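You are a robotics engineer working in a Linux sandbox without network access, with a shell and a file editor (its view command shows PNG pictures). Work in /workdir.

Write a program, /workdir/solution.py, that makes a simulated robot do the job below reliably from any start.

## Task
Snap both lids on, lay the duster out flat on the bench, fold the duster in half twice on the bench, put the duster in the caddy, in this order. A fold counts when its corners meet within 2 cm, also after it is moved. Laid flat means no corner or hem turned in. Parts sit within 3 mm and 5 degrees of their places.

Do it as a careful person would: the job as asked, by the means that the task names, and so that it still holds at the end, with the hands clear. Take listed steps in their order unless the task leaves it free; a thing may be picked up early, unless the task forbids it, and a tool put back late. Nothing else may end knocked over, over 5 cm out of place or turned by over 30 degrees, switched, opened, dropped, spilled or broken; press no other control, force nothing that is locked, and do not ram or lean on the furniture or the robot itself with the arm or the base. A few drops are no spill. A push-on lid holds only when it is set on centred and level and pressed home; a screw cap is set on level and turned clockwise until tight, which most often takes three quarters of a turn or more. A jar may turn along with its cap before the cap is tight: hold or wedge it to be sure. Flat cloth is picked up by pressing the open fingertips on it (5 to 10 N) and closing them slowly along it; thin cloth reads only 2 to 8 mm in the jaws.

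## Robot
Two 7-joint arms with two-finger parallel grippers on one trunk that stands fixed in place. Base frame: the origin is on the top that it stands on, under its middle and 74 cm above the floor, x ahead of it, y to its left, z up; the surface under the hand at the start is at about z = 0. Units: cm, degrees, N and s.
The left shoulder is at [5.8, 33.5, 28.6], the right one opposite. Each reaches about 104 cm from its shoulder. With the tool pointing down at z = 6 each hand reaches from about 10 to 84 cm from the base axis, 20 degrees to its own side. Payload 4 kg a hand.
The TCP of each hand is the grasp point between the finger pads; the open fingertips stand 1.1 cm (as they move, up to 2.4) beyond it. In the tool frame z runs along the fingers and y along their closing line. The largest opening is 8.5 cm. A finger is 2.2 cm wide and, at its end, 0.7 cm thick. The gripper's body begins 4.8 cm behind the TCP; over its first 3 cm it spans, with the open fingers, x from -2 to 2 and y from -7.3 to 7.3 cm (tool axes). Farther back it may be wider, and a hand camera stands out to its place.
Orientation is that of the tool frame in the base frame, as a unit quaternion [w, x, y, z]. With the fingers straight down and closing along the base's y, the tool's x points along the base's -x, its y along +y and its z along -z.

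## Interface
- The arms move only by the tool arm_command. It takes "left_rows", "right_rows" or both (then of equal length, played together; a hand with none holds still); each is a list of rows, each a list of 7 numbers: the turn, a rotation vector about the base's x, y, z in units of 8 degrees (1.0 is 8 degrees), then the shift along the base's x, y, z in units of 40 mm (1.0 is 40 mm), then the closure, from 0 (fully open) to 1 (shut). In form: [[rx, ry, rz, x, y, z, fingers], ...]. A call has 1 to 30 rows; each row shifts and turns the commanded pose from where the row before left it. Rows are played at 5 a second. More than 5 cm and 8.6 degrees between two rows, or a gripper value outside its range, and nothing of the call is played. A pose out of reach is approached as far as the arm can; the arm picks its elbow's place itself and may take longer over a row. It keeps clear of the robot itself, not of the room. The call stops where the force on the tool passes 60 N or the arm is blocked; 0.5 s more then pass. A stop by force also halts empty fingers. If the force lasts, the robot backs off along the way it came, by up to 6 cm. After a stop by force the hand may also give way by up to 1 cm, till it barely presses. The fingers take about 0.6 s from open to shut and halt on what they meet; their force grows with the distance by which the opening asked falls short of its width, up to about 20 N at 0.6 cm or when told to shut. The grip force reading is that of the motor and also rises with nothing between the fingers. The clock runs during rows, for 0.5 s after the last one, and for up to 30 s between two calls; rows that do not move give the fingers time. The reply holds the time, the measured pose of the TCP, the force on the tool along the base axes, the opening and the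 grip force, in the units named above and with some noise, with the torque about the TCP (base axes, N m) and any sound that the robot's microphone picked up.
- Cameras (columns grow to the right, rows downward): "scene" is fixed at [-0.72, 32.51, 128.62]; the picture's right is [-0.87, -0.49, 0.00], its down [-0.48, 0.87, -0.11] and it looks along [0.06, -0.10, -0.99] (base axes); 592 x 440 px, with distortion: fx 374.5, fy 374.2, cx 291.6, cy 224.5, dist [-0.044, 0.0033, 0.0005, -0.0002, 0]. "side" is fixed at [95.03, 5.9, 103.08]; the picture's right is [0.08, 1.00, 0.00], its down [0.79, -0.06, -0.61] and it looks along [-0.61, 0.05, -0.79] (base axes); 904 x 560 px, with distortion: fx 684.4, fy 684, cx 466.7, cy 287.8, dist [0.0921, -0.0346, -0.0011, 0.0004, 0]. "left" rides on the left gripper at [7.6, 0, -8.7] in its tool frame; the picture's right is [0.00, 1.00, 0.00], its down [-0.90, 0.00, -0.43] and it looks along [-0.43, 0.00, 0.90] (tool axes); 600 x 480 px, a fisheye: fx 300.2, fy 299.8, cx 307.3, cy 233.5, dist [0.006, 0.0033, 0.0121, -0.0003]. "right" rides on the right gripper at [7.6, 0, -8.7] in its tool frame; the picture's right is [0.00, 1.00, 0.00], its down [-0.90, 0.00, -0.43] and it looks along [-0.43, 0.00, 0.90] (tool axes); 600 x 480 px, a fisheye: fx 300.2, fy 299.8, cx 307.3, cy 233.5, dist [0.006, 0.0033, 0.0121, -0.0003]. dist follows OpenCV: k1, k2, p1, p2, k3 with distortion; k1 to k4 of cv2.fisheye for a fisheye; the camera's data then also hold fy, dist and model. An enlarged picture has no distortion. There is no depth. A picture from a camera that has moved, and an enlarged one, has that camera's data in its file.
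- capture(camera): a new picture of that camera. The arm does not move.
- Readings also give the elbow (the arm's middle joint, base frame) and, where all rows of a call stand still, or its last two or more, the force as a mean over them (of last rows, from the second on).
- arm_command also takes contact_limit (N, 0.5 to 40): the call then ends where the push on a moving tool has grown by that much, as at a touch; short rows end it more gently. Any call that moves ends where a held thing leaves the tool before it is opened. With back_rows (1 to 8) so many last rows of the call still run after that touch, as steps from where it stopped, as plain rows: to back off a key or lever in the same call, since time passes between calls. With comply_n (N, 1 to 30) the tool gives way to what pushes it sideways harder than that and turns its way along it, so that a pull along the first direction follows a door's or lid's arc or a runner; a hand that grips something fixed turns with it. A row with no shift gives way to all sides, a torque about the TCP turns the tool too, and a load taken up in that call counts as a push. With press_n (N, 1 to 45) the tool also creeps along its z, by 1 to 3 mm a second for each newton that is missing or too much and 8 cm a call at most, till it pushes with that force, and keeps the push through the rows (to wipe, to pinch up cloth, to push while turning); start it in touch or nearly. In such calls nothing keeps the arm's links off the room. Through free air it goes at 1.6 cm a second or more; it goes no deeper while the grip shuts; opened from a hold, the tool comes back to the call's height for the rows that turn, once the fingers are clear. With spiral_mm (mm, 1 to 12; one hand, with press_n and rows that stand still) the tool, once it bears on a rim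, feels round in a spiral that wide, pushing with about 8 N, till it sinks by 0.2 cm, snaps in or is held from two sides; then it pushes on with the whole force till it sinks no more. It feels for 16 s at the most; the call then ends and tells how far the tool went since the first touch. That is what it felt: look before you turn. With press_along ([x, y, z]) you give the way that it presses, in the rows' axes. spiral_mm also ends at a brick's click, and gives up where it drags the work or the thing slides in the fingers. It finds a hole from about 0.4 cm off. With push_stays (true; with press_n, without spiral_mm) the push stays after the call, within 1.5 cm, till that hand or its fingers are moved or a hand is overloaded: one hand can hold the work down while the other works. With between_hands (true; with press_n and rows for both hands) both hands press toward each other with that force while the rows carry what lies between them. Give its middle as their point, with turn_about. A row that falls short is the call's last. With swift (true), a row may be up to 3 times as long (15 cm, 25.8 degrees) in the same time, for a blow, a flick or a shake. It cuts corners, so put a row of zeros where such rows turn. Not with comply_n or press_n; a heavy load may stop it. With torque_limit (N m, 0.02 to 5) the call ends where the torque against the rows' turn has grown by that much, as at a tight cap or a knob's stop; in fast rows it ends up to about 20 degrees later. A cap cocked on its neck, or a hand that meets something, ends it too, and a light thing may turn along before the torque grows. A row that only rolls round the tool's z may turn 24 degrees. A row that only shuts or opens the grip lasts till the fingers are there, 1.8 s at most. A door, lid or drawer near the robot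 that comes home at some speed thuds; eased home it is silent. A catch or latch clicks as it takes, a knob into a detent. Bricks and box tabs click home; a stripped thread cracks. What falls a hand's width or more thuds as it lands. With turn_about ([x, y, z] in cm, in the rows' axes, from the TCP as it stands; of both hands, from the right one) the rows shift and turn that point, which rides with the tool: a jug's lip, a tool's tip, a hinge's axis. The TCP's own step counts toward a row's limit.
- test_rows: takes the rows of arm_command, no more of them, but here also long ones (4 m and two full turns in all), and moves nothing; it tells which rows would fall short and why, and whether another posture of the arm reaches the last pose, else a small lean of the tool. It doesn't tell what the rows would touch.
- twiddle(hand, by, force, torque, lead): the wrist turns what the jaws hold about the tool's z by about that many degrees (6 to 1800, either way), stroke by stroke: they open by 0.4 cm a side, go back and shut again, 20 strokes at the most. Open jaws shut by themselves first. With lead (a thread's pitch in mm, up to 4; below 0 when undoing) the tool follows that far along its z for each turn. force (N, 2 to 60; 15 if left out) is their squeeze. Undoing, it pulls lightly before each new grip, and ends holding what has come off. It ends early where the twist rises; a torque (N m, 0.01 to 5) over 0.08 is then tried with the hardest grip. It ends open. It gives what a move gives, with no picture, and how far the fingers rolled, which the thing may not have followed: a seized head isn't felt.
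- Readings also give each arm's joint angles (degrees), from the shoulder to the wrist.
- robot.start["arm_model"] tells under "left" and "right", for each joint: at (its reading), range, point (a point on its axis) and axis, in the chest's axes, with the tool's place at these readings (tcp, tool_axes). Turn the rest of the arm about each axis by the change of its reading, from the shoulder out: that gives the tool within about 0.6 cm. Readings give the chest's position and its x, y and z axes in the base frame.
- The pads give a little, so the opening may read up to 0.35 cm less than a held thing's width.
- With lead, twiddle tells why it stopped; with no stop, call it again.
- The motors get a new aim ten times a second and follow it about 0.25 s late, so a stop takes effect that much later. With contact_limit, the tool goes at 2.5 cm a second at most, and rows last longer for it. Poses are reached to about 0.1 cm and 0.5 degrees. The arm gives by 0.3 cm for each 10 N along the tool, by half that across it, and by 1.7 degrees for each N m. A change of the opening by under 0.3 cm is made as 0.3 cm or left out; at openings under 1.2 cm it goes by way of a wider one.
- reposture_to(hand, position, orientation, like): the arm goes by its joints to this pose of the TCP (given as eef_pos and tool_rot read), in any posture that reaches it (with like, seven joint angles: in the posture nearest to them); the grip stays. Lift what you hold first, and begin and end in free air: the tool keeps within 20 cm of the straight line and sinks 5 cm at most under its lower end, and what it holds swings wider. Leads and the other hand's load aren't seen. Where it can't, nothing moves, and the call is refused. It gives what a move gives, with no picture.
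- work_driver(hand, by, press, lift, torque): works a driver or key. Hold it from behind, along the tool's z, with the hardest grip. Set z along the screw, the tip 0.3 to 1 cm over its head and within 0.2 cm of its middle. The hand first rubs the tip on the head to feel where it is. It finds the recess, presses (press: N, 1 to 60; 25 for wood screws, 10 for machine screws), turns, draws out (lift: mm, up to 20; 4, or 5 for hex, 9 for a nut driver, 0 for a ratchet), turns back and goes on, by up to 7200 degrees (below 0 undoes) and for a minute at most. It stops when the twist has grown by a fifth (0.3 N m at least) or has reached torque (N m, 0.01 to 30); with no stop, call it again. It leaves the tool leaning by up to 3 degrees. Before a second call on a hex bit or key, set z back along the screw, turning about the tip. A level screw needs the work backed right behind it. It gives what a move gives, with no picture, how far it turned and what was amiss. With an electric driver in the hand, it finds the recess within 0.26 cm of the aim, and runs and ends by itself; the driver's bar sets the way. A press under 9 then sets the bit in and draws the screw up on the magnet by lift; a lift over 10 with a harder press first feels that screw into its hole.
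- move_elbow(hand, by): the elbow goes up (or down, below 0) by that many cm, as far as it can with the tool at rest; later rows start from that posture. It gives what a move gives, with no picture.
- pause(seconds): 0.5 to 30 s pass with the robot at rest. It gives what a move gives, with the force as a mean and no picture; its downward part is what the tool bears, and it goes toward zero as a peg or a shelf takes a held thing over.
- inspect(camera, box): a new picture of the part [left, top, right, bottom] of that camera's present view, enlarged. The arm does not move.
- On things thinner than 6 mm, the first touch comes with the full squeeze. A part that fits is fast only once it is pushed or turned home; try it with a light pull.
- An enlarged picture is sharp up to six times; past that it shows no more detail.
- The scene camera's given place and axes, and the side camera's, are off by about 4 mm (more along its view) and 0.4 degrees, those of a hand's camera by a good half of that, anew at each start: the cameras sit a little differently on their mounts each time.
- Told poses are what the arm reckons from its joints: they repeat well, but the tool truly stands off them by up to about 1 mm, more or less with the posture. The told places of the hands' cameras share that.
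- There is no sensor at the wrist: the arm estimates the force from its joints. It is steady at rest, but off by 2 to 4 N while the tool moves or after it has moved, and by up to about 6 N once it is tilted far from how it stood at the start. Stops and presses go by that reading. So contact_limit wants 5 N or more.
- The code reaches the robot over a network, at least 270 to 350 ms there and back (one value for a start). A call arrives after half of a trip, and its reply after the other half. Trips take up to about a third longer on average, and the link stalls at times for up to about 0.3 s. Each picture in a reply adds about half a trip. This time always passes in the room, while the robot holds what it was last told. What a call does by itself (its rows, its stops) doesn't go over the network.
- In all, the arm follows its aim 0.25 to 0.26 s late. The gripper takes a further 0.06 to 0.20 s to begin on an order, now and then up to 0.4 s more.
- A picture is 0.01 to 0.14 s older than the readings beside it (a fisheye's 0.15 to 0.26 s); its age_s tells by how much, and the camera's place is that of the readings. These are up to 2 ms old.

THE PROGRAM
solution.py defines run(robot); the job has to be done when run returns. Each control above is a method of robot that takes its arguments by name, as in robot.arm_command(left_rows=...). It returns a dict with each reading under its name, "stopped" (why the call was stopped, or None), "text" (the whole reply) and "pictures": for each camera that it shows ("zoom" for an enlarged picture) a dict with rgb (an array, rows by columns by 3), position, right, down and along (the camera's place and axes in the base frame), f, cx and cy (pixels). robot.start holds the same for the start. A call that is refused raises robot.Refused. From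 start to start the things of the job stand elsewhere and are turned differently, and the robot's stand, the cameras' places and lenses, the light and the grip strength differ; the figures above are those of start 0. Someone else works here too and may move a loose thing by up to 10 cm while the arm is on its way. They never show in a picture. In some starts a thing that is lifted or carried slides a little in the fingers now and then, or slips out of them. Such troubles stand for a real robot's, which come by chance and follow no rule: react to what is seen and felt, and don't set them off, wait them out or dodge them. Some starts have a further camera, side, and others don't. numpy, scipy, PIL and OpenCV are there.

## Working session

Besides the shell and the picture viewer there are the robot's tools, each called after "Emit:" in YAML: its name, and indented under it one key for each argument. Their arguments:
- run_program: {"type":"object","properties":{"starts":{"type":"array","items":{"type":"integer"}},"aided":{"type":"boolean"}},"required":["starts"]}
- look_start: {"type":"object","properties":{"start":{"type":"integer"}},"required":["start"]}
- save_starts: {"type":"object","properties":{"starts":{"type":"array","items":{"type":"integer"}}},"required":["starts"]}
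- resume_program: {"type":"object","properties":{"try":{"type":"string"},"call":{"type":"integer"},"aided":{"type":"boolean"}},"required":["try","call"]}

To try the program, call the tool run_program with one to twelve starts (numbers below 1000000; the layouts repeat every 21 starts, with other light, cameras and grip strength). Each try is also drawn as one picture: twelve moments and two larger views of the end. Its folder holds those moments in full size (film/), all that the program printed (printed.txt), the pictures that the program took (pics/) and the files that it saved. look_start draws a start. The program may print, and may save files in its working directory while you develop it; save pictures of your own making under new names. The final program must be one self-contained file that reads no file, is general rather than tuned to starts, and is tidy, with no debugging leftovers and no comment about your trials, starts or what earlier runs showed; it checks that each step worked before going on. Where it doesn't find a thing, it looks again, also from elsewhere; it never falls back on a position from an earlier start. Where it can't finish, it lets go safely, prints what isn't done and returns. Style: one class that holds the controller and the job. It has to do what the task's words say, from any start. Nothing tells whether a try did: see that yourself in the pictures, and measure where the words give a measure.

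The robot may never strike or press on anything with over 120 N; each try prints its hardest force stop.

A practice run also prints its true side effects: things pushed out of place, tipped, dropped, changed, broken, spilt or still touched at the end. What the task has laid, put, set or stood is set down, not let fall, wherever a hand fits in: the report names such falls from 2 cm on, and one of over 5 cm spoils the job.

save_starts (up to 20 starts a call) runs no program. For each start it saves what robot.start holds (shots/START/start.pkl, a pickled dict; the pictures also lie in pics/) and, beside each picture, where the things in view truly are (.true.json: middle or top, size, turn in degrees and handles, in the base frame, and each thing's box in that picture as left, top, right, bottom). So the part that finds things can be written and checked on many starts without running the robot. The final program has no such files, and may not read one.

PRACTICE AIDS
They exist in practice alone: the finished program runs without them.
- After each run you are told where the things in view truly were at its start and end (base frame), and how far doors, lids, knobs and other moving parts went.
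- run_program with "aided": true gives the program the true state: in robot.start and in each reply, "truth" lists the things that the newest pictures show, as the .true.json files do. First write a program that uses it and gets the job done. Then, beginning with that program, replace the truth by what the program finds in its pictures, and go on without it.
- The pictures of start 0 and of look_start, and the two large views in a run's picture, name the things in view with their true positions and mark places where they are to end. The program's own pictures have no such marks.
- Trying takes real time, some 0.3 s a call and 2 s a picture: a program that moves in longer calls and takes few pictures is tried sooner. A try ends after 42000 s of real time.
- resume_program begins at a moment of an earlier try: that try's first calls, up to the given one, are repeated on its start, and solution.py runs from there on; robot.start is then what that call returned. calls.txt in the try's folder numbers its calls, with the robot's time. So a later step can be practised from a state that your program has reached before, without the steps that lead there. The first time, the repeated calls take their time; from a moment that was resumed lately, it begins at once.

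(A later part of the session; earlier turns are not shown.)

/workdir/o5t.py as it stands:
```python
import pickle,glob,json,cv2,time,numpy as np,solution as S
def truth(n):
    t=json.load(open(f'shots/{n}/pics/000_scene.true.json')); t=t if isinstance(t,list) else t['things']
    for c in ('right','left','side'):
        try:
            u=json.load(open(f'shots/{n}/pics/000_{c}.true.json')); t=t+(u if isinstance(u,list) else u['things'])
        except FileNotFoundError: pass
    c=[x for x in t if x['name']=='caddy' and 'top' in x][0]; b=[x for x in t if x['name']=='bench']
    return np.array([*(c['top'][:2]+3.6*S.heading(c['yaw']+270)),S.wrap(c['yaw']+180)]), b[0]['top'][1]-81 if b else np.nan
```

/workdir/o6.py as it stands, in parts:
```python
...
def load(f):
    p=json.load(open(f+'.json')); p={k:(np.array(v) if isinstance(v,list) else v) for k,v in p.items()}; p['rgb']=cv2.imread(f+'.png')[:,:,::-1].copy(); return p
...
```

```bash
cd /workdir && for s in 0 21; do echo == $s; grep -v "^  \. " runs/070_start$s/log.txt | cut -c1-230 | head -75; done; grep -h "stopped\|leant" runs/070_start*/log.txt | cut -c1-330
```

```text
== 0
PLAN (90.0, 90.0) turn 28 way 28 cost 35
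ST begin 19.9 off [[4, 10, -4], [-8, 11, -4]] gap true (np.float64(26.8), np.float64(28.6)) upright (np.float64(23.5), np.float64(28.6)) F [1, 3] err [0.1, 0.2] [[3, 63, -44, 53, 24, 91, 54], [67, 43, 48, 98, -40, 35, -94]]
  elbow left ['left hand out of reach, approached as far as the arm can: row 1']
  elbow right ['right hand out of reach, approached as far as the arm can: row 1']
ST erect 24.9 off [[1, 3, 0], [-2, 2, 0]] gap true (np.float64(25.0), np.float64(28.6)) upright (np.float64(23.5), np.float64(28.6)) F [1, 0] err [0.1, 0.1] [[13, 57, -12, 54, -1, 88, 69], [46, 36, 12, 97, 6, 28, -132]]
TEST left hand would fall short: row 6 (row 6: the arm would meet the other arm; short by 3.3 cm and 9.0 degrees; another posture of the arm reaches the last pose)
  whole False
ST 0 27.0 off [[1, 3, 0], [-1, 1, 0]] gap true (np.float64(24.2), np.float64(28.6)) upright (np.float64(22.8), np.float64(28.6)) F [2, 1] err [0.2, 0.1] [[14, 53, -13, 45, -2, 100, 67], [45, 29, 10, 90, 7, 42, -131]]
ST 1 29.1 off [[1, 3, 0], [0, 1, 0]] gap true (np.float64(26.5), np.float64(28.6)) upright (np.float64(25.7), np.float64(28.6)) F [1, 1] err [0.2, 0.2] [[21, 46, -12, 54, -7, 96, 54], [38, 16, 8, 104, 5, 40, -120]]
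ST 2 31.3 off [[2, 3, 0], [0, 0, 0]] gap true (np.float64(29.2), np.float64(28.6)) upright (np.float64(28.4), np.float64(28.6)) F [1, 1] err [0.2, 0.1] [[31, 42, -13, 62, -11, 87, 37], [27, 3, 7, 120, -3, 35, -95]]
ST 3 33.5 off [[3, 2, 0], [0, -3, 0]] gap true (np.float64(31.7), np.float64(28.6)) upright (np.float64(31.0), np.float64(28.6)) F [0, 0] err [0.2, 0.1] [[44, 41, -13, 62, -13, 80, 19], [18, -9, 20, 131, -13, 40, -60]]
TEST left hand would fall short: row 1 (row 1: the arm would meet the other arm; short by 3.2 cm and 9.0 degrees; no clear posture reaches the last pose from here; it does with the tool turned by [-12.0, -7.0, -5.0] degrees about 
PLAN (90.0, 90.0) turn 36 way 36 cost 39
ST begin 45.1 off [[0, 1, 0], [-1, 2, 0]] gap true (np.float64(23.9), np.float64(28.6)) upright (np.float64(23.5), np.float64(28.6)) F [2, 3] err [0.3, 0.2] [[18, 56, 0, 54, -10, 89, 74], [45, 36, 11, 96, 6, 29, -132]]
  elbow left ['left hand out of reach, approached as far as the arm can: row 1']
  elbow right ['right hand out of reach, approached as far as the arm can: row 1']
ST erect 47.4 off [[0, 1, 0], [-1, 2, 0]] gap true (np.float64(23.9), np.float64(28.6)) upright (np.float64(23.5), np.float64(28.6)) F [2, 3] err [0.3, 0.2] [[18, 56, 0, 54, -10, 89, 74], [45, 36, 11, 96, 6, 29, -132]]
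TEST left hand would fall short: row 6 (row 6: the arm would meet the other arm; short by 1.4 cm and 3.0 degrees; another posture of the arm reaches the last pose)
right hand would fall short: row 7 (row 7: the arm would meet the other arm; short by 5.5 cm and 0.0 degrees; another posture of the arm reac
  whole False
ST 0 49.4 off [[0, 1, 0], [-1, 2, 0]] gap true (np.float64(23.2), np.float64(28.6)) upright (np.float64(22.8), np.float64(28.6)) F [2, 2] err [0.3, 0.1] [[18, 52, -1, 45, -10, 101, 72], [45, 29, 11, 90, 5, 42, -130]]
ST 1 51.6 off [[1, 1, 0], [0, 1, 0]] gap true (np.float64(26.2), np.float64(28.6)) upright (np.float64(25.9), np.float64(28.6)) F [1, 0] err [0.3, 0.2] [[25, 45, -2, 54, -14, 96, 57], [38, 16, 8, 104, 3, 39, -115]]
ST 2 53.8 off [[0, 1, 0], [0, 0, 0]] gap true (np.float64(29.1), np.float64(28.6)) upright (np.float64(28.9), np.float64(28.6)) F [1, 1] err [0.3, 0.1] [[37, 40, -1, 63, -19, 86, 39], [24, 4, 7, 119, -7, 36, -86]]
ST 3 55.9 off [[0, 0, 0], [0, -2, 0]] gap true (np.float64(31.9), np.float64(28.6)) upright (np.float64(31.4), np.float64(28.6)) F [2, 1] err [0.3, 0.1] [[50, 40, 0, 64, -21, 78, 18], [12, -6, 19, 129, -19, 43, -45]]
TEST left hand would fall short: row 1 (row 1: the arm would meet the other arm; short by 1.8 cm and 4.0 degrees; no clear posture reaches the last pose from here; it does with the tool turned by [-12.0, -9.0, -4.0] degrees about 
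PLAN (90.0, 90.0) turn 12 way 12 cost 43
ST begin 67.7 off [[0, -2, 0], [-1, 2, 0]] gap true (np.float64(22.6), np.float64(28.6)) upright (np.float64(23.5), np.float64(28.6)) F [2, 2] err [0.4, 0.3] [[22, 56, 10, 54, -17, 90, 78], [44, 36, 10, 96, 8, 28, -134]]
  elbow left ['left hand out of reach, approached as far as the arm can: row 1']
  elbow right ['right hand out of reach, approached as far as the arm can: row 1']
ST erect 70.0 off [[0, -2, 0], [-1, 2, 0]] gap true (np.float64(22.6), np.float64(28.6)) upright (np.float64(23.5), np.float64(28.6)) F [2, 2] err [0.4, 0.3] [[22, 56, 10, 54, -17, 90, 78], [44, 36, 10, 96, 8, 28, -134]]
TEST left hand would fall short: row 6 (row 6: the arm would meet the other arm; short by 2.3 cm and 7.0 degrees; no clear posture reaches the last pose from here; it does with the tool turned by [3.0, -14.0, 5.0] degrees about th
  whole False
ST 0 72.1 off [[0, -1, 0], [-1, 1, 0]] gap true (np.float64(22.2), np.float64(28.6)) upright (np.float64(22.8), np.float64(28.6)) F [1, 2] err [0.3, 0.2] [[21, 52, 9, 46, -16, 102, 75], [43, 29, 8, 90, 8, 42, -132]]
ST 1 74.3 off [[-1, -1, 0], [0, 1, 0]] gap true (np.float64(24.6), np.float64(28.6)) upright (np.float64(25.2), np.float64(28.6)) F [1, 0] err [0.3, 0.3] [[30, 46, 10, 53, -19, 99, 66], [40, 16, 8, 104, 8, 40, -126]]
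ST 2 76.3 off [[-1, -1, 0], [0, 0, 0]] gap true (np.float64(27.0), np.float64(28.6)) upright (np.float64(27.3), np.float64(28.6)) F [2, 1] err [0.4, 0.2] [[40, 42, 8, 60, -21, 92, 53], [34, 2, 8, 121, 6, 36, -114]]
ST 3 79.2 off [[-1, -1, 0], [1, -4, 0]] gap true (np.float64(29.1), np.float64(28.6)) upright (np.float64(29.4), np.float64(28.6)) F [2, 1] err [0.4, 0.3] [[52, 42, 8, 61, -25, 88, 39], [28, -13, 17, 134, 1, 38, -93]]
TEST left hand would fall short: row 1 (row 1: the arm would meet the other arm; short by 2.3 cm and 7.0 degrees; no clear posture reaches the last pose from here; it does with the tool turned by [-8.0, -12.0, -4.0] degrees about 
PLAN (90.0, 90.0) turn 28 way -152 cost 54
ST begin 91.7 off [[-1, -4, -1], [-2, 3, 0]] gap true (np.float64(21.4), np.float64(28.6)) upright (np.float64(23.5), np.float64(28.6)) F [2, 1] err [0.4, 0.3] [[25, 57, 19, 54, -24, 91, 82], [47, 37, 14, 96, 2, 28, -128]]
  elbow left ['left hand out of reach, approached as far as the arm can: row 1']
  elbow right ['right hand out of reach, approached as far as the arm can: row 1']
ST erect 93.9 off [[-1, -4, -1], [-2, 3, 0]] gap true (np.float64(21.4), np.float64(28.6)) upright (np.float64(23.5), np.float64(28.6)) F [2, 1] err [0.4, 0.3] [[25, 57, 19, 54, -24, 91, 82], [47, 37, 14, 96, 2, 28, -128]]
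  whole True
ST 0 96.1 off [[-1, -3, 0], [-2, 3, 0]] gap true (np.float64(21.2), np.float64(28.6)) upright (np.float64(22.8), np.float64(28.6)) F [1, 2] err [0.4, 0.3] [[24, 53, 18, 46, -22, 103, 78], [48, 30, 16, 90, 2, 42, -127]]
ST 1 98.6 off [[-1, -3, -1], [-1, 2, 0]] gap true (np.float64(23.6), np.float64(28.6)) upright (np.float64(24.9), np.float64(28.6)) F [1, 1] err [0.4, 0.3] [[29, 51, 20, 43, -27, 106, 68], [41, 22, 13, 95, 0, 42, -115]]
ST 2 100.5 off [[-1, -3, 0], [0, 1, 0]] gap true (np.float64(26.0), np.float64(28.6)) upright (np.float64(26.8), np.float64(28.6)) F [1, 2] err [0.4, 0.3] [[34, 50, 19, 46, -30, 101, 55], [29, 17, 9, 103, -5, 39, -95]]
ST 3 102.3 off [[-2, -3, -1], [0, 0, 0]] gap true (np.float64(27.9), np.float64(28.6)) upright (np.float64(28.7), np.float64(28.6)) F [0, 1] err [0.5, 0.3] [[41, 51, 20, 44, -34, 98, 42], [14, 13, 5, 108, -14, 40, -70]]
ST 4 104.3 off [[-2, -2, -1], [0, 0, 0]] gap true (np.float64(29.8), np.float64(28.6)) upright (np.float64(30.5), np.float64(28.6)) F [1, 3] err [0.5, 0.3] [[47, 53, 20, 39, -36, 96, 27], [0, 12, 4, 109, -22, 45, -44]]
ST 5 106.1 off [[-2, -3, -1], [0, 0, 0]] gap true (np.float64(30.0), np.float64(28.6)) upright (np.float64(30.8), np.float64(28.6)) F [1, 2] err [0.4, 0.4] [[48, 55, 19, 47, -36, 87, 31], [-2, 18, 2, 116, -28, 33, -37]]
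ST 6 107.9 off [[-3, -3, -1], [0, -4, 0]] gap true (np.float64(30.5), np.float64(28.6)) upright (np.float64(30.7), np.float64(28.6)) F [2, 1] err [0.4, 0.3] [[54, 54, 23, 55, -34, 79, 32], [-20, 21, -16, 124, -41, 19, -19]]
ST 7 110.9 off [[-11, -5, -4], [0, 1, 0]] gap true (np.float64(17.0), np.float64(18.5)) upright (np.float64(17.3), np.float64(18.5)) F [2, 1] err [0.0, 0.0] [[89, 60, 48, 67, -13, 61, -4], [3, 28, 8, 117, -13, 39, -45]]
PLAN (90.0, 90.0) turn 36 way -144 cost 57
REPOSTURE left [-28.9, 10.8, -10.6, 103.9, 1.9, 65.6, 68.4] clock: 120.9
left_eef_pos: [39.99, 45.03, 25.96]
left_tool_rot: [0.002, 0.903, -0.429, 0.001]
left_contact_force: [1.2, -1.4, -0.6]
left_ft_torque: [0.33, 0.08, -0.02]
left_gripper_width: 0.0
left_gri
ST begin 126.5 off [[2, 6, -1], [-1, 2, 0]] gap true (np.float64(25.8), np.float64(28.6)) upright (np.float64(23.5), np.float64(28.6)) F [1, 2] err [0.1, 0.2] [[10, 58, -23, 53, 7, 89, 63], [45, 37, 12, 95, 3, 31, -130]]
  elbow left ['left hand out of reach, approached as far as the arm can: row 1', 'stops so far: 1']
  elbow right ['right hand out of reach, approached as far as the arm can: row 1', 'stops so far: 1']
ST erect 129.0 off [[2, 4, -1], [-1, 2, 0]] gap true (np.float64(25.4), np.float64(28.6)) upright (np.float64(23.5), np.float64(28.6)) F [2, 2] err [0.1, 0.2] [[12, 58, -17, 53, 3, 88, 66], [45, 37, 12, 95, 3, 31, -130]]
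  whole True
ST 0 131.4 off [[1, 4, -1], [-1, 2, 0]] gap true (np.float64(24.5), np.float64(28.6)) upright (np.float64(22.8), np.float64(28.6)) F [3, 2] err [0.1, 0.1] [[12, 53, -18, 45, 2, 100, 65], [44, 30, 11, 88, 4, 44, -129]]
ST 1 133.1 off [[2, 3, 0], [0, 1, 0]] gap true (np.float64(26.2), np.float64(28.6)) upright (np.float64(25.2), np.float64(28.6)) F [2, 2] err [0.1, 0.1] [[16, 50, -17, 46, -2, 100, 53], [37, 22, 7, 94, 2, 44, -115]]
ST 2 135.6 off [[2, 3, -1], [0, 0, 0]] gap true (np.float64(28.3), np.float64(28.6)) upright (np.float64(27.3), np.float64(28.6)) F [1, 1] err [0.1, 0.2] [[21, 48, -17, 50, -6, 95, 40], [25, 18, 2, 101, -4, 42, -94]]
ST 3 137.3 off [[2, 3, -1], [1, -1, 0]] gap true (np.float64(30.5), np.float64(28.6)) upright (np.float64(29.6), np.float64(28.6)) F [2, 2] err [0.1, 0.1] [[27, 46, -16, 53, -9, 87, 26], [10, 14, -2, 105, -12, 43, -68]]
ST 4 139.5 off [[3, 3, -1], [0, -1, 0]] gap true (np.float64(31.3), np.float64(28.6)) upright (np.float64(31.1), np.float64(28.6)) F [1, 1] err [0.1, 0.1] [[35, 46, -14, 54, -11, 81, 10], [-3, 13, -3, 107, -19, 47, -43]]
ST 5 142.0 off [[3, 3, -1], [0, -1, 0]] gap true (np.float64(31.4), np.float64(28.6)) upright (np.float64(31.2), np.float64(28.6)) F [1, 1] err [0.1, 0.2] [[34, 48, -15, 61, -11, 72, 13], [-4, 19, -4, 114, -23, 36, -38]]
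ST 6 143.6 off [[2, 2, 0], [0, -3, 0]] gap true (np.float64(31.0), np.float64(28.6)) upright (np.float64(30.2), np.float64(28.6)) F [1, 1] err [0.1, 0.2] [[40, 48, -10, 65, -8, 66, 10], [-16, 21, -14, 122, -37, 24, -19]]
ST 7 146.6 off [[-3, -1, 0], [0, 0, 0]] gap true (np.float64(16.4), np.float64(18.0)) upright (np.float64(16.5), np.float64(18.0)) F [4, 2] err [0.0, 0.0] [[75, 54, 15, 65, 16, 66, -32], [1, 28, 3, 116, -12, 40, -42]]
PLAN (-90.0, -90.0) turn -62 way 118 cost 58
ST begin 160.9 off [[-3, -8, -2], [2, -6, 0]] gap true (np.float64(26.8), np.float64(28.6)) upright (np.float64(24.9), np.float64(28.6)) F [3, 1] err [0.4, 0.2] [[51, 35, 36, 104, -31, 32, -87], [16, 63, -31, 44, 14, 90, 52]]
  elbow left ['left hand out of reach, approached as far as the arm can: row 1', 'stops so far: 2']
== 21
PLAN (90.0, 90.0) turn 28 way 28 cost 35
ST begin 20.4 off [[3, 8, -3], [-8, 12, -4]] gap true (np.float64(26.4), np.float64(28.6)) upright (np.float64(23.5), np.float64(28.6)) F [1, 1] err [0.1, 0.2] [[6, 61, -35, 53, 16, 90, 58], [68, 44, 49, 97, -43, 36, -92]]
  elbow left ['left hand out of reach, approached as far as the arm can: row 1']
  elbow right ['right hand out of reach, approached as far as the arm can: row 1']
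ST erect 25.1 off [[0, 1, 0], [-3, 4, -1]] gap true (np.float64(24.2), np.float64(28.6)) upright (np.float64(23.5), np.float64(28.6)) F [1, 1] err [0.2, 0.2] [[17, 56, -3, 54, -8, 89, 72], [51, 37, 20, 97, -6, 28, -122]]
  whole True
ST 0 27.1 off [[0, 1, 0], [-3, 4, 0]] gap true (np.float64(23.4), np.float64(28.6)) upright (np.float64(22.8), np.float64(28.6)) F [0, 1] err [0.1, 0.1] [[17, 52, -4, 45, -7, 101, 70], [53, 30, 23, 90, -4, 42, -122]]
ST 1 29.2 off [[1, 1, 0], [-1, 2, 0]] gap true (np.float64(26.1), np.float64(28.6)) upright (np.float64(25.7), np.float64(28.6)) F [2, 1] err [0.2, 0.2] [[24, 45, -5, 53, -11, 97, 57], [49, 16, 22, 104, -2, 40, -112]]
  elbow left ['left hand out of reach, approached as far as the arm can: row 1']
  elbow right ['right hand out of reach, approached as far as the arm can: row 1']
ST erect 31.6 off [[1, 1, 0], [-1, 3, 0]] gap true (np.float64(26.1), np.float64(28.6)) upright (np.float64(25.7), np.float64(28.6)) F [2, 2] err [0.2, 0.2] [[24, 46, -5, 53, -11, 97, 57], [49, 16, 22, 104, -2, 40, -112]]
ST 2 33.7 off [[1, 1, 0], [0, 0, 0]] gap true (np.float64(28.7), np.float64(28.6)) upright (np.float64(28.4), np.float64(28.6)) F [0, 1] err [0.2, 0.2] [[35, 41, -4, 62, -16, 88, 41], [40, 3, 21, 120, -5, 36, -93]]
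ST 3 36.1 off [[1, 1, 0], [0, -5, 0]] gap true (np.float64(31.4), np.float64(28.6)) upright (np.float64(31.0), np.float64(28.6)) F [1, 3] err [0.2, 0.2] [[48, 41, -5, 63, -19, 80, 22], [32, -10, 32, 131, -9, 39, -64]]
  elbow left ['left hand out of reach, approached as far as the arm can: row 1']
  elbow right ['right hand out of reach, approached as far as the arm can: row 1']
ST erect 38.4 off [[1, 1, 0], [0, -5, 0]] gap true (np.float64(31.4), np.float64(28.6)) upright (np.float64(31.0), np.float64(28.6)) F [1, 3] err [0.2, 0.2] [[48, 41, -5, 63, -19, 80, 22], [32, -10, 32, 131, -9, 39, -64]]
TEST left hand would fall short: row 1 (row 1: the arm would meet the other arm; short by 1.0 cm and 3.0 degrees; no clear posture reaches the last pose from here; it does with the tool turned by [-12.0, -7.0, -5.0] degrees about 
right hand would fall short: row 1 (row 1: the arm would mee
PLAN (90.0, 90.0) turn 36 way 36 cost 39
ST begin 50.3 off [[0, -1, 0], [-3, 4, -1]] gap true (np.float64(23.0), np.float64(28.6)) upright (np.float64(23.5), np.float64(28.6)) F [0, 2] err [0.2, 0.3] [[21, 56, 7, 54, -15, 89, 77], [51, 37, 20, 96, -7, 29, -121]]
  elbow left ['left hand out of reach, approached as far as the arm can: row 1']
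  elbow right ['right hand out of reach, approached as far as the arm can: row 1']
ST erect 53.3 off [[0, -1, 0], [-1, 1, 0]] gap true (np.float64(23.0), np.float64(28.6)) upright (np.float64(23.5), np.float64(28.6)) F [0, 0] err [0.2, 0.3] [[21, 56, 7, 54, -15, 89, 77], [42, 36, 7, 96, 11, 29, -136]]
TEST left hand would fall short: row 6 (row 6: the arm would meet the other arm; short by 1.4 cm and 3.0 degrees; another posture of the arm reaches the last pose)
right hand would fall short: row 7 (row 7: the arm would meet the other arm; short by 5.5 cm and 0.0 degrees; another posture of the arm reac
< truncated lines 103-122 >
...[0, 0, 0]] gap true (np.float64(21.3), np.float64(28.6)) upright (np.float64(22.8), np.float64(28.6)) F [0, 1] err [0.4, 0.3] [[24, 53, 17, 46, -22, 103, 78], [40, 29, 3, 90, 12, 42, -135]]
ST 1 87.0 off [[-1, -3, 0], [1, 0, 0]] gap true (np.float64(24.0), np.float64(28.6)) upright (np.float64(25.2), np.float64(28.6)) F [0, 1] err [0.4, 0.3] [[32, 46, 16, 54, -23, 100, 68], [34, 16, 0, 103, 11, 41, -129]]
  elbow left ['left hand out of reach, approached as far as the arm can: row 1']
  elbow right ['right hand out of reach, approached as far as the arm can: row 1']
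ST erect 89.2 off [[-1, -3, 0], [1, 0, 0]] gap true (np.float64(24.1), np.float64(28.6)) upright (np.float64(25.2), np.float64(28.6)) F [0, 1] err [0.4, 0.3] [[32, 46, 16, 54, -23, 100, 68], [34, 16, 0, 103, 11, 41, -129]]
ST 2 91.2 off [[-2, -3, 0], [0, 0, 0]] gap true (np.float64(26.5), np.float64(28.6)) upright (np.float64(27.3), np.float64(28.6)) F [1, 2] err [0.4, 0.2] [[44, 42, 16, 61, -26, 94, 56], [26, 3, 0, 121, 6, 36, -115]]
ST 3 94.3 off [[-2, -2, 0], [1, -3, 0]] gap true (np.float64(28.6), np.float64(28.6)) upright (np.float64(29.4), np.float64(28.6)) F [2, 3] err [0.4, 0.3] [[56, 42, 16, 61, -29, 89, 41], [20, -12, 11, 134, -2, 38, -88]]
  elbow left ['left hand out of reach, approached as far as the arm can: row 1']
  elbow right ['right hand out of reach, approached as far as the arm can: row 1']
ST erect 96.6 off [[-2, -2, 0], [1, -3, 0]] gap true (np.float64(28.6), np.float64(28.6)) upright (np.float64(29.4), np.float64(28.6)) F [2, 3] err [0.4, 0.3] [[56, 42, 16, 61, -29, 89, 41], [20, -12, 11, 134, -2, 38, -88]]
TEST left hand would fall short: row 1 (row 1: the arm would meet the other arm; short by 2.1 cm and 6.0 degrees; no clear posture reaches the last pose from here; it does with the tool turned by [-7.0, -12.0, -4.0] degrees about 
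PLAN (90.0, 90.0) turn 28 way -152 cost 54
ST begin 108.1 off [[-2, -5, -1], [-1, 2, 0]] gap true (np.float64(20.4), np.float64(28.6)) upright (np.float64(23.5), np.float64(28.6)) F [1, 1] err [0.4, 0.4] [[28, 57, 25, 55, -28, 92, 84], [44, 37, 9, 96, 8, 29, -134]]
  elbow left ['left hand out of reach, approached as far as the arm can: row 1']
  elbow right ['right hand out of reach, approached as far as the arm can: row 1']
ST erect 110.7 off [[-1, -4, 0], [-1, 2, 0]] gap true (np.float64(21.5), np.float64(28.6)) upright (np.float64(23.5), np.float64(28.6)) F [1, 1] err [0.4, 0.4] [[25, 57, 18, 55, -23, 91, 82], [44, 37, 9, 96, 8, 29, -134]]
  whole True
ST 0 113.0 off [[-1, -3, 0], [-1, 1, 0]] gap true (np.float64(21.2), np.float64(28.6)) upright (np.float64(22.8), np.float64(28.6)) F [1, 0] err [0.4, 0.4] [[24, 52, 17, 47, -22, 102, 78], [44, 30, 9, 90, 7, 42, -131]]
ST 1 114.9 off [[-1, -3, 0], [0, 0, 0]] gap true (np.float64(23.8), np.float64(28.6)) upright (np.float64(24.9), np.float64(28.6)) F [1, 2] err [0.4, 0.4] [[28, 50, 17, 45, -25, 104, 67], [35, 22, 4, 95, 6, 42, -120]]
  elbow left ['left hand out of reach, approached as far as the arm can: row 1']
  elbow right ['right hand out of reach, approached as far as the arm can: row 1']
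ST erect 117.2 off [[-1, -3, 0], [0, 0, 0]] gap true (np.float64(23.8), np.float64(28.6)) upright (np.float64(24.9), np.float64(28.6)) F [1, 2] err [0.4, 0.4] [[28, 50, 17, 45, -25, 104, 67], [34, 22, 4, 95, 6, 42, -120]]
ST 2 119.0 off [[-1, -3, 0], [0, -1, 0]] gap true (np.float64(26.0), np.float64(28.6)) upright (np.float64(26.8), np.float64(28.6)) F [2, 2] err [0.5, 0.3] [[35, 50, 19, 46, -29, 102, 55], [22, 17, 0, 102, 0, 39, -100]]
ST 3 120.8 off [[-2, -2, 0], [0, -1, 0]] gap true (np.float64(28.0), np.float64(28.6)) upright (np.float64(28.7), np.float64(28.6)) F [1, 2] err [0.5, 0.3] [[41, 51, 18, 44, -32, 98, 41], [7, 14, -4, 108, -10, 39, -74]]
  elbow left ['left hand out of reach, approached as far as the arm can: row 1']
  elbow right ['right hand out of reach, approached as far as the arm can: row 1']
ST erect 123.1 off [[-2, -2, 0], [0, -1, 0]] gap true (np.float64(28.0), np.float64(28.6)) upright (np.float64(28.7), np.float64(28.6)) F [1, 3] err [0.4, 0.3] [[41, 50, 18, 44, -32, 98, 41], [7, 14, -4, 108, -10, 39, -74]]
ST 4 124.9 off [[-2, -2, 0], [0, -1, 0]] gap true (np.float64(29.9), np.float64(28.6)) upright (np.float64(30.5), np.float64(28.6)) F [1, 2] err [0.4, 0.3] [[46, 53, 18, 39, -35, 95, 26], [-8, 13, -6, 109, -19, 44, -47]]
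ST 5 126.8 off [[-2, -3, -1], [0, -2, 0]] gap true (np.float64(30.0), np.float64(28.6)) upright (np.float64(30.8), np.float64(28.6)) F [1, 0] err [0.5, 0.4] [[48, 55, 19, 48, -36, 87, 31], [-9, 19, -7, 115, -22, 32, -42]]
  elbow left ['left hand out of reach, approached as far as the arm can: row 1']
  elbow right ['right hand out of reach, approached as far as the arm can: row 1']
  . t=110.9 (81s) L [42.7, -17.8, 10.8] y-242 l37 F[1, -1, -1] w0.0 g15.6 R [42.7, -32.0, 9.6] y-242 l6 F[0, 1, -1] w0.0 g16.2 stops so far: 1 | stopped in row 7 (left hand): the arm was blocked (hand on the other arm); the commanded pose is now the measured one
  . t=146.6 (108s) L [41.0, -16.9, 10.8] y-234 l37 F[0, -1, -5] w0.0 g14.1 R [42.4, -30.6, 9.6] y-234 l6 F[-2, 0, -1] w0.0 g16.3 stops so far: 2 | stopped in row 7 (left hand): the arm was blocked (hand on the other arm); the commanded pose is now the measured one
  . t=192.3 (144s) L [42.4, -19.2, 4.4] y-152 l16 F[1, -1, 0] w1.48 g0.1 R [30.9, -25.5, 4.2] y-152 l23 F[0, 0, 0] w1.48 g0.1 the right upper arm leant on something, up to 22 N | stops so far: 3 | stopped in row 3 (right hand): the arm was blocked; the commanded pose is now the measured one
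  . t=193.5 (145s) L [42.6, -19.5, 6.4] y-154 l24 F[3, -2, 5] w2.99 g0.3 R [30.6, -25.0, 5.6] y-152 l11 F[0, -1, -1] w2.99 g0.0 the right upper arm leant on something, up to 38 N | hardest press of base, trunk or arm so far: 31 N | stops so far: 4 | stopped in row 2 (right hand): the arm was blocked (upper arm on something outsi
  . t=155.0 (106s) L [35.3, -21.8, 11.0] y-234 l37 F[1, 1, 0] w0.0 g25.4 R [38.3, -34.9, 9.9] y-234 l6 F[1, 0, 0] w0.0 g23.1 stops so far: 1 | stopped in row 7 (left hand): the arm was blocked (hand on the other arm); the commanded pose is now the measured one
  . t=181.8 (127s) L [45.5, -20.3, 24.3] y-258 l21 F[3, 0, -2] w0.0 g0.1 R [41.1, -34.8, 25.3] y-258 l21 F[-1, 0, 0] w0.0 g26.2 stops so far: 2, the hardest at 60 N | stopped in row 6 (left hand): the force on the tool passed its limit at 60 N (the readings are from after the stop) (hand on the other arm); the commanded pose is 
  . t=170.0 (138s) L [31.4, -19.5, 24.4] y-264 l21 F[2, -2, -2] w0.0 g35.6 R [26.5, -32.9, 24.8] y-264 l21 F[1, 0, 1] w0.0 g35.1 stops so far: 1 | stopped in row 6 (left hand): the arm was blocked (hand on the other arm); the commanded pose is now the measured one
  . t=42.7 (23s) L [21.4, -7.9, 24.4] y-266 l21 F[-2, -1, -1] w0.0 g33.0 R [20.7, -20.3, 24.2] y-266 l21 F[2, 4, 4] w0.0 g32.4 the right upper arm leant on something, up to 135 N | hardest press of base, trunk or arm so far: 131 N | stops so far: 1 | stopped in row 4 (right hand): the arm was blocked (hand on the other arm); the
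  . t=43.8 (24s) L [21.6, -7.9, 24.4] y-264 l5 F[-1, 0, 0] w0.0 g32.9 R [20.9, -20.3, 24.5] y-266 l5 F[-2, 0, 0] w0.0 g32.9 the right upper arm leant on something, up to 26 N | hardest press of base, trunk or arm so far: 131 N | stops so far: 1
  . t=50.0 (29s) L [40.1, 45.0, 26.0] y-264 l0 F[-1, 0, -1] w8.51 g0.0 R [38.1, -20.9, 26.2] y-266 l0 F[-1, -2, 0] w8.47 g0.0 the right upper arm leant on something, up to 6 N | hardest press of base, trunk or arm so far: 131 N | stops so far: 1
  . t=65.4 (42s) L [52.3, 14.3, 23.7] y-90 l21 F[0, 0, 2] w0.0 g33.1 R [58.4, 0.9, 21.1] y-90 l21 F[0, 1, -2] w0.0 g0.1 hardest press of base, trunk or arm so far: 131 N | stops so far: 2, the hardest at 65 N | stopped in row 6 (right hand): the force on the tool passed its limit at 65 N (the readings are from after the stop) (h
  . t=183.3 (139s) L [19.3, -9.9, 12.4] y-184 l6 F[0, 0, 1] w0.0 g32.4 R [31.2, -12.1, 12.5] y-184 l37 F[-1, 0, 1] w0.0 g31.8 the right upper arm leant on something, up to 60 N | hardest press of base, trunk or arm so far: 131 N | stops so far: 3, the hardest at 65 N | stopped in row 3 (right hand): the arm was blocked (upper ar
  . t=134.1 (97s) L [42.5, -17.9, 10.7] y-242 l37 F[0, 0, 2] w0.0 g19.8 R [42.6, -32.0, 9.5] y-242 l6 F[0, 1, 1] w0.0 g17.6 stops so far: 1 | stopped in row 7 (left hand): the arm was blocked (hand on the other arm); the commanded pose is now the measured one
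  . t=177.1 (130s) L [41.0, -16.9, 11.2] y-234 l37 F[-1, -1, 1] w0.0 g19.0 R [42.6, -30.8, 9.7] y-234 l6 F[1, -2, 0] w0.0 g18.6 stops so far: 2 | stopped in row 7 (left hand): the arm was blocked (hand on the other arm); the commanded pose is now the measured one
  . t=236.2 (174s) L [41.3, -18.0, 4.0] y-152 l23 F[1, -1, 0] w2.99 g0.0 R [30.2, -23.8, 4.7] y-152 l17 F[0, 0, 0] w2.99 g0.1 the right upper arm leant on something, up to 205 N | hardest press of base, trunk or arm so far: 202 N | stops so far: 3 | stopped in row 5 (right hand): the arm was blocked (upper arm on something outsi
  . t=237.5 (175s) L [41.4, -18.2, 5.2] y-154 l23 F[1, -1, 1] w2.99 g0.0 R [30.1, -23.8, 5.5] y-149 l10 F[1, 2, 0] w2.99 g0.1 the right upper arm leant on something, up to 27 N | hardest press of base, trunk or arm so far: 202 N | stops so far: 4 | stopped in row 2 (right hand): the arm was blocked (upper arm on something outsid
  . t=42.5 (21s) L [26.6, -4.4, 24.6] y-267 l21 F[-1, -2, 1] w0.0 g16.4 R [26.0, -16.6, 24.5] y-267 l21 F[0, -1, 2] w0.0 g18.6 the right upper arm leant on something, up to 17 N | stops so far: 1 | stopped in row 5 (right hand): the arm was blocked (upper arm on something outside); the commanded pose is now the measured one
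  . t=44.4 (22s) L [26.6, -4.4, 24.7] y-267 l21 F[-1, -2, 1] w0.0 g16.7 R [26.0, -16.6, 24.6] y-267 l22 F[0, -1, 2] w0.0 g19.3 the right upper arm leant on something, up to 14 N | stops so far: 1
  . t=47.2 (24s) L [40.1, 14.9, 24.1] y-267 l0 F[-1, -2, 0] w0.0 g16.8 the right upper arm leant on something, up to 16 N | stops so far: 1
  . t=49.7 (26s) L [40.0, 45.0, 26.0] y-267 l0 F[0, -2, 1] w8.53 g0.0 R [38.0, -20.9, 26.0] y-267 l0 F[-1, -1, 2] w8.53 g0.0 the right upper arm leant on something, up to 19 N | stops so far: 1
  . t=63.9 (37s) L [52.7, 13.8, 22.9] y-90 l21 F[-1, 0, 3] w0.0 g19.5 R [59.0, 1.0, 21.5] y-90 l21 F[1, 1, 2] w0.0 g0.1 stops so far: 2, the hardest at 63 N | stopped in row 6 (right hand): the force on the tool passed its limit at 63 N (the readings are from after the stop) (hand on the other arm); the commanded pose is now the
  . t=104.6 (67s) L [18.3, -13.0, 9.8] y-176 l6 F[-1, -1, 0] w0.0 g19.9 R [30.4, -13.1, 10.5] y-176 l37 F[-1, 2, 2] w0.0 g19.8 the right upper arm leant on something, up to 70 N | hardest press of base, trunk or arm so far: 70 N | stops so far: 3, the hardest at 63 N | stopped in row 3 (right hand): the arm was blocked (upper ar
  . t=106.2 (68s) L [18.3, -13.0, 22.0] y-176 l4 F[-2, -2, 0] w0.0 g19.5 R [30.5, -13.1, 22.0] y-173 l35 F[-1, 2, 1] w0.0 g19.3 the right upper arm leant on something, up to 13 N | hardest press of base, trunk or arm so far: 70 N | stops so far: 3, the hardest at 63 N
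  . t=40.0 (23s) L [30.2, -12.8, 24.6] y-257 l21 F[-2, -2, 0] w0.0 g23.1 R [26.3, -26.6, 25.2] y-257 l21 F[0, 1, 2] w0.0 g20.8 stops so far: 1 | stopped in row 6 (left hand): the arm was blocked (hand on the other arm); the commanded pose is now the measured one
  . t=223.5 (168s) L [38.5, -14.9, 15.8] y-252 l27 F[0, 0, 0] w0.0 g22.9 R [35.6, -29.6, 15.5] y-252 l16 F[-2, 0, 1] w0.0 g22.7 stops so far: 2 | stopped in row 6 (left hand): the arm was blocked (hand on the other arm); the commanded pose is now the measured one
  . t=46.9 (29s) L [28.8, -29.3, 23.5] y-222 l10 F[2, 0, -2] w0.0 g0.2 R [35.6, -36.9, 25.9] y-222 l29 F[-1, 1, 1] w0.0 g16.4 the right upper arm leant on something, up to 106 N | hardest press of base, trunk or arm so far: 85 N | stops so far: 1, the hardest at 70 N | stopped in row 8 (left hand): the force on the tool passed i
  . t=47.9 (30s) L [29.1, -29.2, 23.9] y-213 l8 F[0, 0, -2] w0.0 g0.1 R [34.6, -37.7, 25.1] y-216 l7 F[-2, 0, 1] w0.0 g16.7 OFF1.5 the right upper arm leant on something, up to 61 N | hardest press of base, trunk or arm so far: 85 N | stops so far: 1, the hardest at 70 N
  . t=51.9 (33s) L [40.0, 15.0, 24.0] y-214 l0 F[0, 1, 0] w0.0 g0.1 the right upper arm leant on something, up to 10 N | hardest press of base, trunk or arm so far: 85 N | stops so far: 1, the hardest at 70 N
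  . t=229.4 (166s) L [38.7, -17.3, 11.0] y-222 l37 F[0, 0, 0] w0.0 g16.4 R [44.0, -29.8, 9.9] y-222 l6 F[-1, 1, 2] w0.03 g0.0 hardest press of base, trunk or arm so far: 85 N | stops so far: 2, the hardest at 70 N | stopped in row 7 (right hand): the force on the tool passed its limit at 63 N (the readings are from after the sto
  . t=267.6 (194s) L [39.8, -17.4, 11.3] y-230 l37 F[0, 0, -2] w0.0 g0.0 R [42.1, -31.2, 9.8] y-230 l6 F[0, 1, 2] w0.0 g16.9 hardest press of base, trunk or arm so far: 85 N | stops so far: 3, the hardest at 70 N | stopped in row 7 (left hand): the force on the tool passed its limit at 63 N (the readings are from after the stop)
  . t=214.7 (158s) L [45.0, -20.5, 23.3] y-258 l21 F[1, 3, -1] w0.0 g20.8 R [41.2, -35.2, 25.0] y-258 l21 F[-1, -1, 2] w0.0 g19.1 stops so far: 1 | stopped in row 6 (left hand): the arm was blocked (hand on the other arm); the commanded pose is now the measured one
  . t=189.5 (137s) L [31.5, -19.4, 24.1] y-264 l21 F[-2, -1, -1] w0.0 g24.4 R [26.4, -32.9, 24.4] y-264 l21 F[0, 1, 1] w0.0 g24.4 stops so far: 1 | stopped in row 6 (left hand): the arm was blocked (hand on the other arm); the commanded pose is now the measured one
  . t=34.9 (21s) L [30.3, -12.7, 24.2] y-257 l21 F[0, 0, -1] w0.0 g29.3 R [26.4, -26.4, 24.8] y-257 l21 F[0, -2, 2] w0.0 g28.5 stops so far: 1 | stopped in row 6 (left hand): the arm was blocked (hand on the other arm); the commanded pose is now the measured one
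  . t=185.3 (150s) L [38.8, -14.9, 15.8] y-252 l27 F[1, 2, -1] w0.0 g28.0 R [35.1, -30.0, 15.6] y-252 l16 F[1, 0, 2] w0.0 g27.3 stops so far: 2 | stopped in row 6 (left hand): the arm was blocked (hand on the other arm); the commanded pose is now the measured one
  . t=169.1 (135s) L [38.9, -17.3, 10.8] y-222 l37 F[0, 0, 1] w0.08 g0.0 R [43.9, -29.9, 9.7] y-222 l6 F[0, 1, 0] w0.0 g28.8 stops so far: 1, the hardest at 64 N | stopped in row 7 (left hand): the force on the tool passed its limit at 64 N (the readings are from after the stop) (hand on the other arm); the commanded pose is now
  . t=196.9 (160s) L [40.0, -17.2, 11.5] y-230 l37 F[0, 1, 3] w0.0 g0.1 R [42.1, -31.4, 9.7] y-230 l6 F[-1, 1, 1] w0.0 g29.3 stops so far: 2, the hardest at 64 N | stopped in row 7 (left hand): the force on the tool passed its limit at 63 N (the readings are from after the stop) (hand on the other arm); the commanded pose is now
```

```bash
cd /workdir && cat > o13.py <<'E'
import pickle,glob,re,ast,numpy as np
from scipy.spatial.transform import Rotation as R
from scipy import optimize
M=pickle.load(open('shots/0/start.pkl','rb'))['arm_model']
def fk(h,q):
    m=M[h]; ax=np.array(m['axis']); pt=np.array(m['point']); rot=np.eye(3); t=np.zeros(3); A=[];P=[]
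    for k in range(7):
        a=rot@ax[k]; p=rot@pt[k]+t; A.append(a);P.append(p)
        r=R.from_rotvec(a/np.linalg.norm(a)*np.radians(q[k]-m['at'][k])).as_matrix(); rot=r@rot; t=r@(t-p)+p
    tcp=rot@np.array(m['tcp'])+t; A=np.array(A);P=np.array(P)
    return tcp,rot,np.vstack([np.cross(A,tcp-P).T,A.T]),P
def sim(h,q0,q1,w=np.ones(7),n=8):
    p0,r0,_,_=fk(h,q0); p1,r1,_,_=fk(h,q1); q=np.array(q0,float); rv=R.from_matrix(r1@r0.T).as_rotvec()
    for s in [*np.linspace(0,1,n+1)[1:],1,1]:
        p,r,J,_=fk(h,q); e=np.r_[p0+(p1-p0)*s-p,(R.from_rotvec(rv*s)*R.from_matrix(r0@r.T)).as_rotvec()]
        q+=np.degrees(w*(np.linalg.pinv(J*w)@e))
    return q
pairs=[]
for f in sorted(glob.glob('runs/070_start*/log.txt')):
    last=None; bad=False
    for l in open(f):
        if l.startswith('PLAN'): last=None
        if 'stopped' in l or 'out of reach' in l and l.startswith('  . '): bad=True
        if l.startswith('ST'):
            q=ast.literal_eval(l[l.rindex('[['):]); tag=l.split()[1]
            if last and tag.isdigit() and not bad: pairs+=[('left',last[0],q[0],f,tag),('right',last[1],q[1],f,tag)]
            last=q; bad=False
if __name__=='__main__':
    print(len(pairs))
    E=[]
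    for h,a,b,f,tag in pairs:
        q=sim(h,a,b); e=fk(h,q)[3][3]-fk(h,b)[3][3]; E.append(np.linalg.norm(e))
        if E[-1]>2.5: print(f[5:18],tag,h,a,b,q.round().astype(int).tolist(),e.round(1))
    print(np.percentile(E,[50,75,90,97]))
E
python3 o13.py | tail -50
```

```text
812
070_start2/lo 7 right [22, 16, -3, 129, -42, 37, 16] [-16, 30, -26, 137, -55, 28, 51] [-2, 27, -7, 138, -63, 36, 60] [-0.6  5.2  0.8]
070_start39/l 4 left [62, 48, 22, 46, -14, 81, -137] [81, 62, 62, 29, -38, 86, -144] [75, 58, 28, 28, -7, 82, -152] [3.2 2.4 2.8]
[0.08110174 0.18063716 0.30229362 0.55802442]
```

```bash
cd /workdir && cat > o14.py <<'E'
from o13 import *
from o5t import truth
rows=[]
for f in sorted(glob.glob('runs/070_start*/log.txt')):
    n=int(f.split('start')[1].split('/')[0]); wall=truth(n)[1]; msg=''
    for l in open(f):
        if l.startswith('  . '): msg=l
        if l.startswith('ST'):
            q=ast.literal_eval(l[l.rindex('[['):])[1]; P=fk('right',q)[3]
            m=re.search(r'leant on something, up to (\d+)',msg)
            rows.append((round(P[3][1]-wall,1),n,l.split()[1],q,P[3].round(),P[5].round(),m and m[1], 'other arm' in msg))
for r in sorted(rows,key=lambda r:r[0])[:40]: print(*r)
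print([r for r in rows if r[6] and r[0]>9])
E
python3 o14.py
```

```text
1.7 23 3 [79, -16, 16, 136, 28, 48, -167] [  4. -44.  40.] [ 15. -19.  25.] 17 False
1.8 0 10 [-18, 53, -71, 145, 86, 59, -93] [ 37. -44.  26.] [ 26. -22.   6.] 22 False
1.9 2 4 [63, -17, 15, 133, 6, 59, -136] [  1. -44.  40.] [ 18. -22.  26.] 135 True
2.3 29 4 [108, -17, 105, 110, 14, 72, -44] [ 11. -44.  40.] [ 39. -38.  28.] 106 True
2.6 23 7 [-25, 34, -40, 136, -41, 21, 36] [ 27. -43.  35.] [ 34. -31.   7.] 70 False
2.8 2 3 [59, -16, 2, 136, 21, 46, -157] [  0. -43.  40.] [ 15. -20.  25.] None False
3.2 2 7 [-27, 29, -50, 136, -27, 17, 6] [ 23. -43.  37.] [ 32. -28.  11.] 60 False
3.3 21 10 [-23, 34, -42, 143, 62, 14, -44] [ 27. -43.  35.] [ 30. -30.   7.] 205 False
3.7 29 6 [-30, 25, -31, 121, -26, 25, -17] [ 21. -42.  38.] [ 40. -37.  14.] None False
4.5 18 3 [39, -30, 38, 138, 14, 47, -87] [-10. -47.  37.] [ 19. -40.  25.] None False
4.8 23 6 [-40, 17, -42, 128, -6, 44, 7] [ 15. -41.  40.] [ 34. -36.  17.] None False
5.4 29 6 [-27, 22, -28, 122, -21, 23, -31] [ 20. -41.  39.] [ 39. -36.  15.] None False
5.5 29 10 [-19, 31, -23, 143, -5, 13, -128] [ 26. -41.  36.] [ 30. -34.   6.] None False
5.6 8 6 [-24, 24, -23, 121, -33, 27, -10] [ 21. -40.  39.] [ 40. -37.  14.] None False
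6.0 21 7 [-26, 21, -22, 130, 8, 30, 25] [ 19. -40.  39.] [ 35. -37.  13.] None False
6.0 21 erect [-26, 21, -22, 130, 8, 30, 25] [ 19. -40.  39.] [ 35. -37.  13.] None False
6.2 23 5 [-44, 13, -43, 125, -8, 52, 11] [ 12. -40.  41.] [ 35. -36.  19.] None False
6.2 23 erect [-44, 13, -43, 125, -8, 51, 11] [ 12. -40.  41.] [ 35. -36.  19.] None False
6.3 39 3 [35, -28, 36, 138, 10, 46, -83] [-10. -45.  37.] [ 19. -39.  25.] None False
6.4 4 6 [-24, 21, -38, 128, -20, 37, 4] [ 19. -40.  39.] [ 36. -30.  15.] None False
6.7 0 7 [-23, 21, -20, 131, 8, 29, 24] [ 19. -39.  39.] [ 35. -36.  12.] None False
6.7 2 7 [-16, 30, -26, 137, -55, 28, 51] [ 26. -39.  37.] [ 33. -31.   7.] None False
6.9 21 6 [-22, 21, -19, 124, -37, 18, -23] [ 20. -39.  39.] [ 38. -37.  14.] None False
6.9 8 6 [-21, 22, -20, 122, -28, 25, -24] [ 20. -39.  39.] [ 39. -36.  14.] None False
7.1 21 6 [-20, 22, -19, 122, -31, 23, -24] [ 20. -39.  39.] [ 40. -36.  14.] None False
7.4 0 6 [-20, 21, -16, 124, -41, 19, -19] [ 20. -39.  39.] [ 38. -37.  14.] None False
7.9 29 5 [-18, 21, -23, 113, -16, 37, -32] [ 20. -38.  39.] [ 43. -33.  18.] None False
7.9 29 erect [-18, 21, -23, 113, -16, 37, -32] [ 20. -38.  39.] [ 43. -33.  18.] None False
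8.1 0 3 [28, -13, 17, 134, 1, 38, -93] [ -2. -38.  41.] [ 24. -31.  25.] None False
8.3 0 6 [-16, 21, -14, 122, -37, 24, -19] [ 20. -38.  39.] [ 39. -36.  15.] None False
8.5 29 5 [-16, 20, -20, 113, -12, 36, -45] [ 19. -37.  40.] [ 43. -33.  19.] None False
8.5 29 erect [-16, 20, -20, 113, -12, 36, -45] [ 19. -37.  40.] [ 43. -33.  19.] None False
8.7 2 6 [-14, 21, -46, 129, -19, 26, -14] [ 20. -37.  39.] [ 32. -22.  15.] None False
8.8 21 3 [32, -10, 32, 131, -9, 39, -64] [  0. -37.  42.] [ 27. -35.  25.] None False
8.8 21 erect [32, -10, 32, 131, -9, 39, -64] [  0. -37.  42.] [ 27. -35.  25.] None False
8.8 23 3 [-36, 9, -42, 115, -18, 53, -17] [ 11. -37.  42.] [ 37. -32.  25.] None False
8.8 8 10 [-10, 30, -11, 143, -30, 15, -102] [ 27. -37.  37.] [ 31. -34.   6.] None False
8.9 23 erect [-35, 9, -42, 115, -18, 53, -17] [ 11. -37.  42.] [ 37. -32.  25.] None False
8.9 25 6 [-15, 19, -26, 128, -28, 39, 14] [ 19. -37.  40.] [ 36. -30.  14.] None False
9.3 2 6 [-22, 12, -23, 129, -12, 45, 14] [ 14. -37.  41.] [ 34. -34.  17.] None False
[]
```

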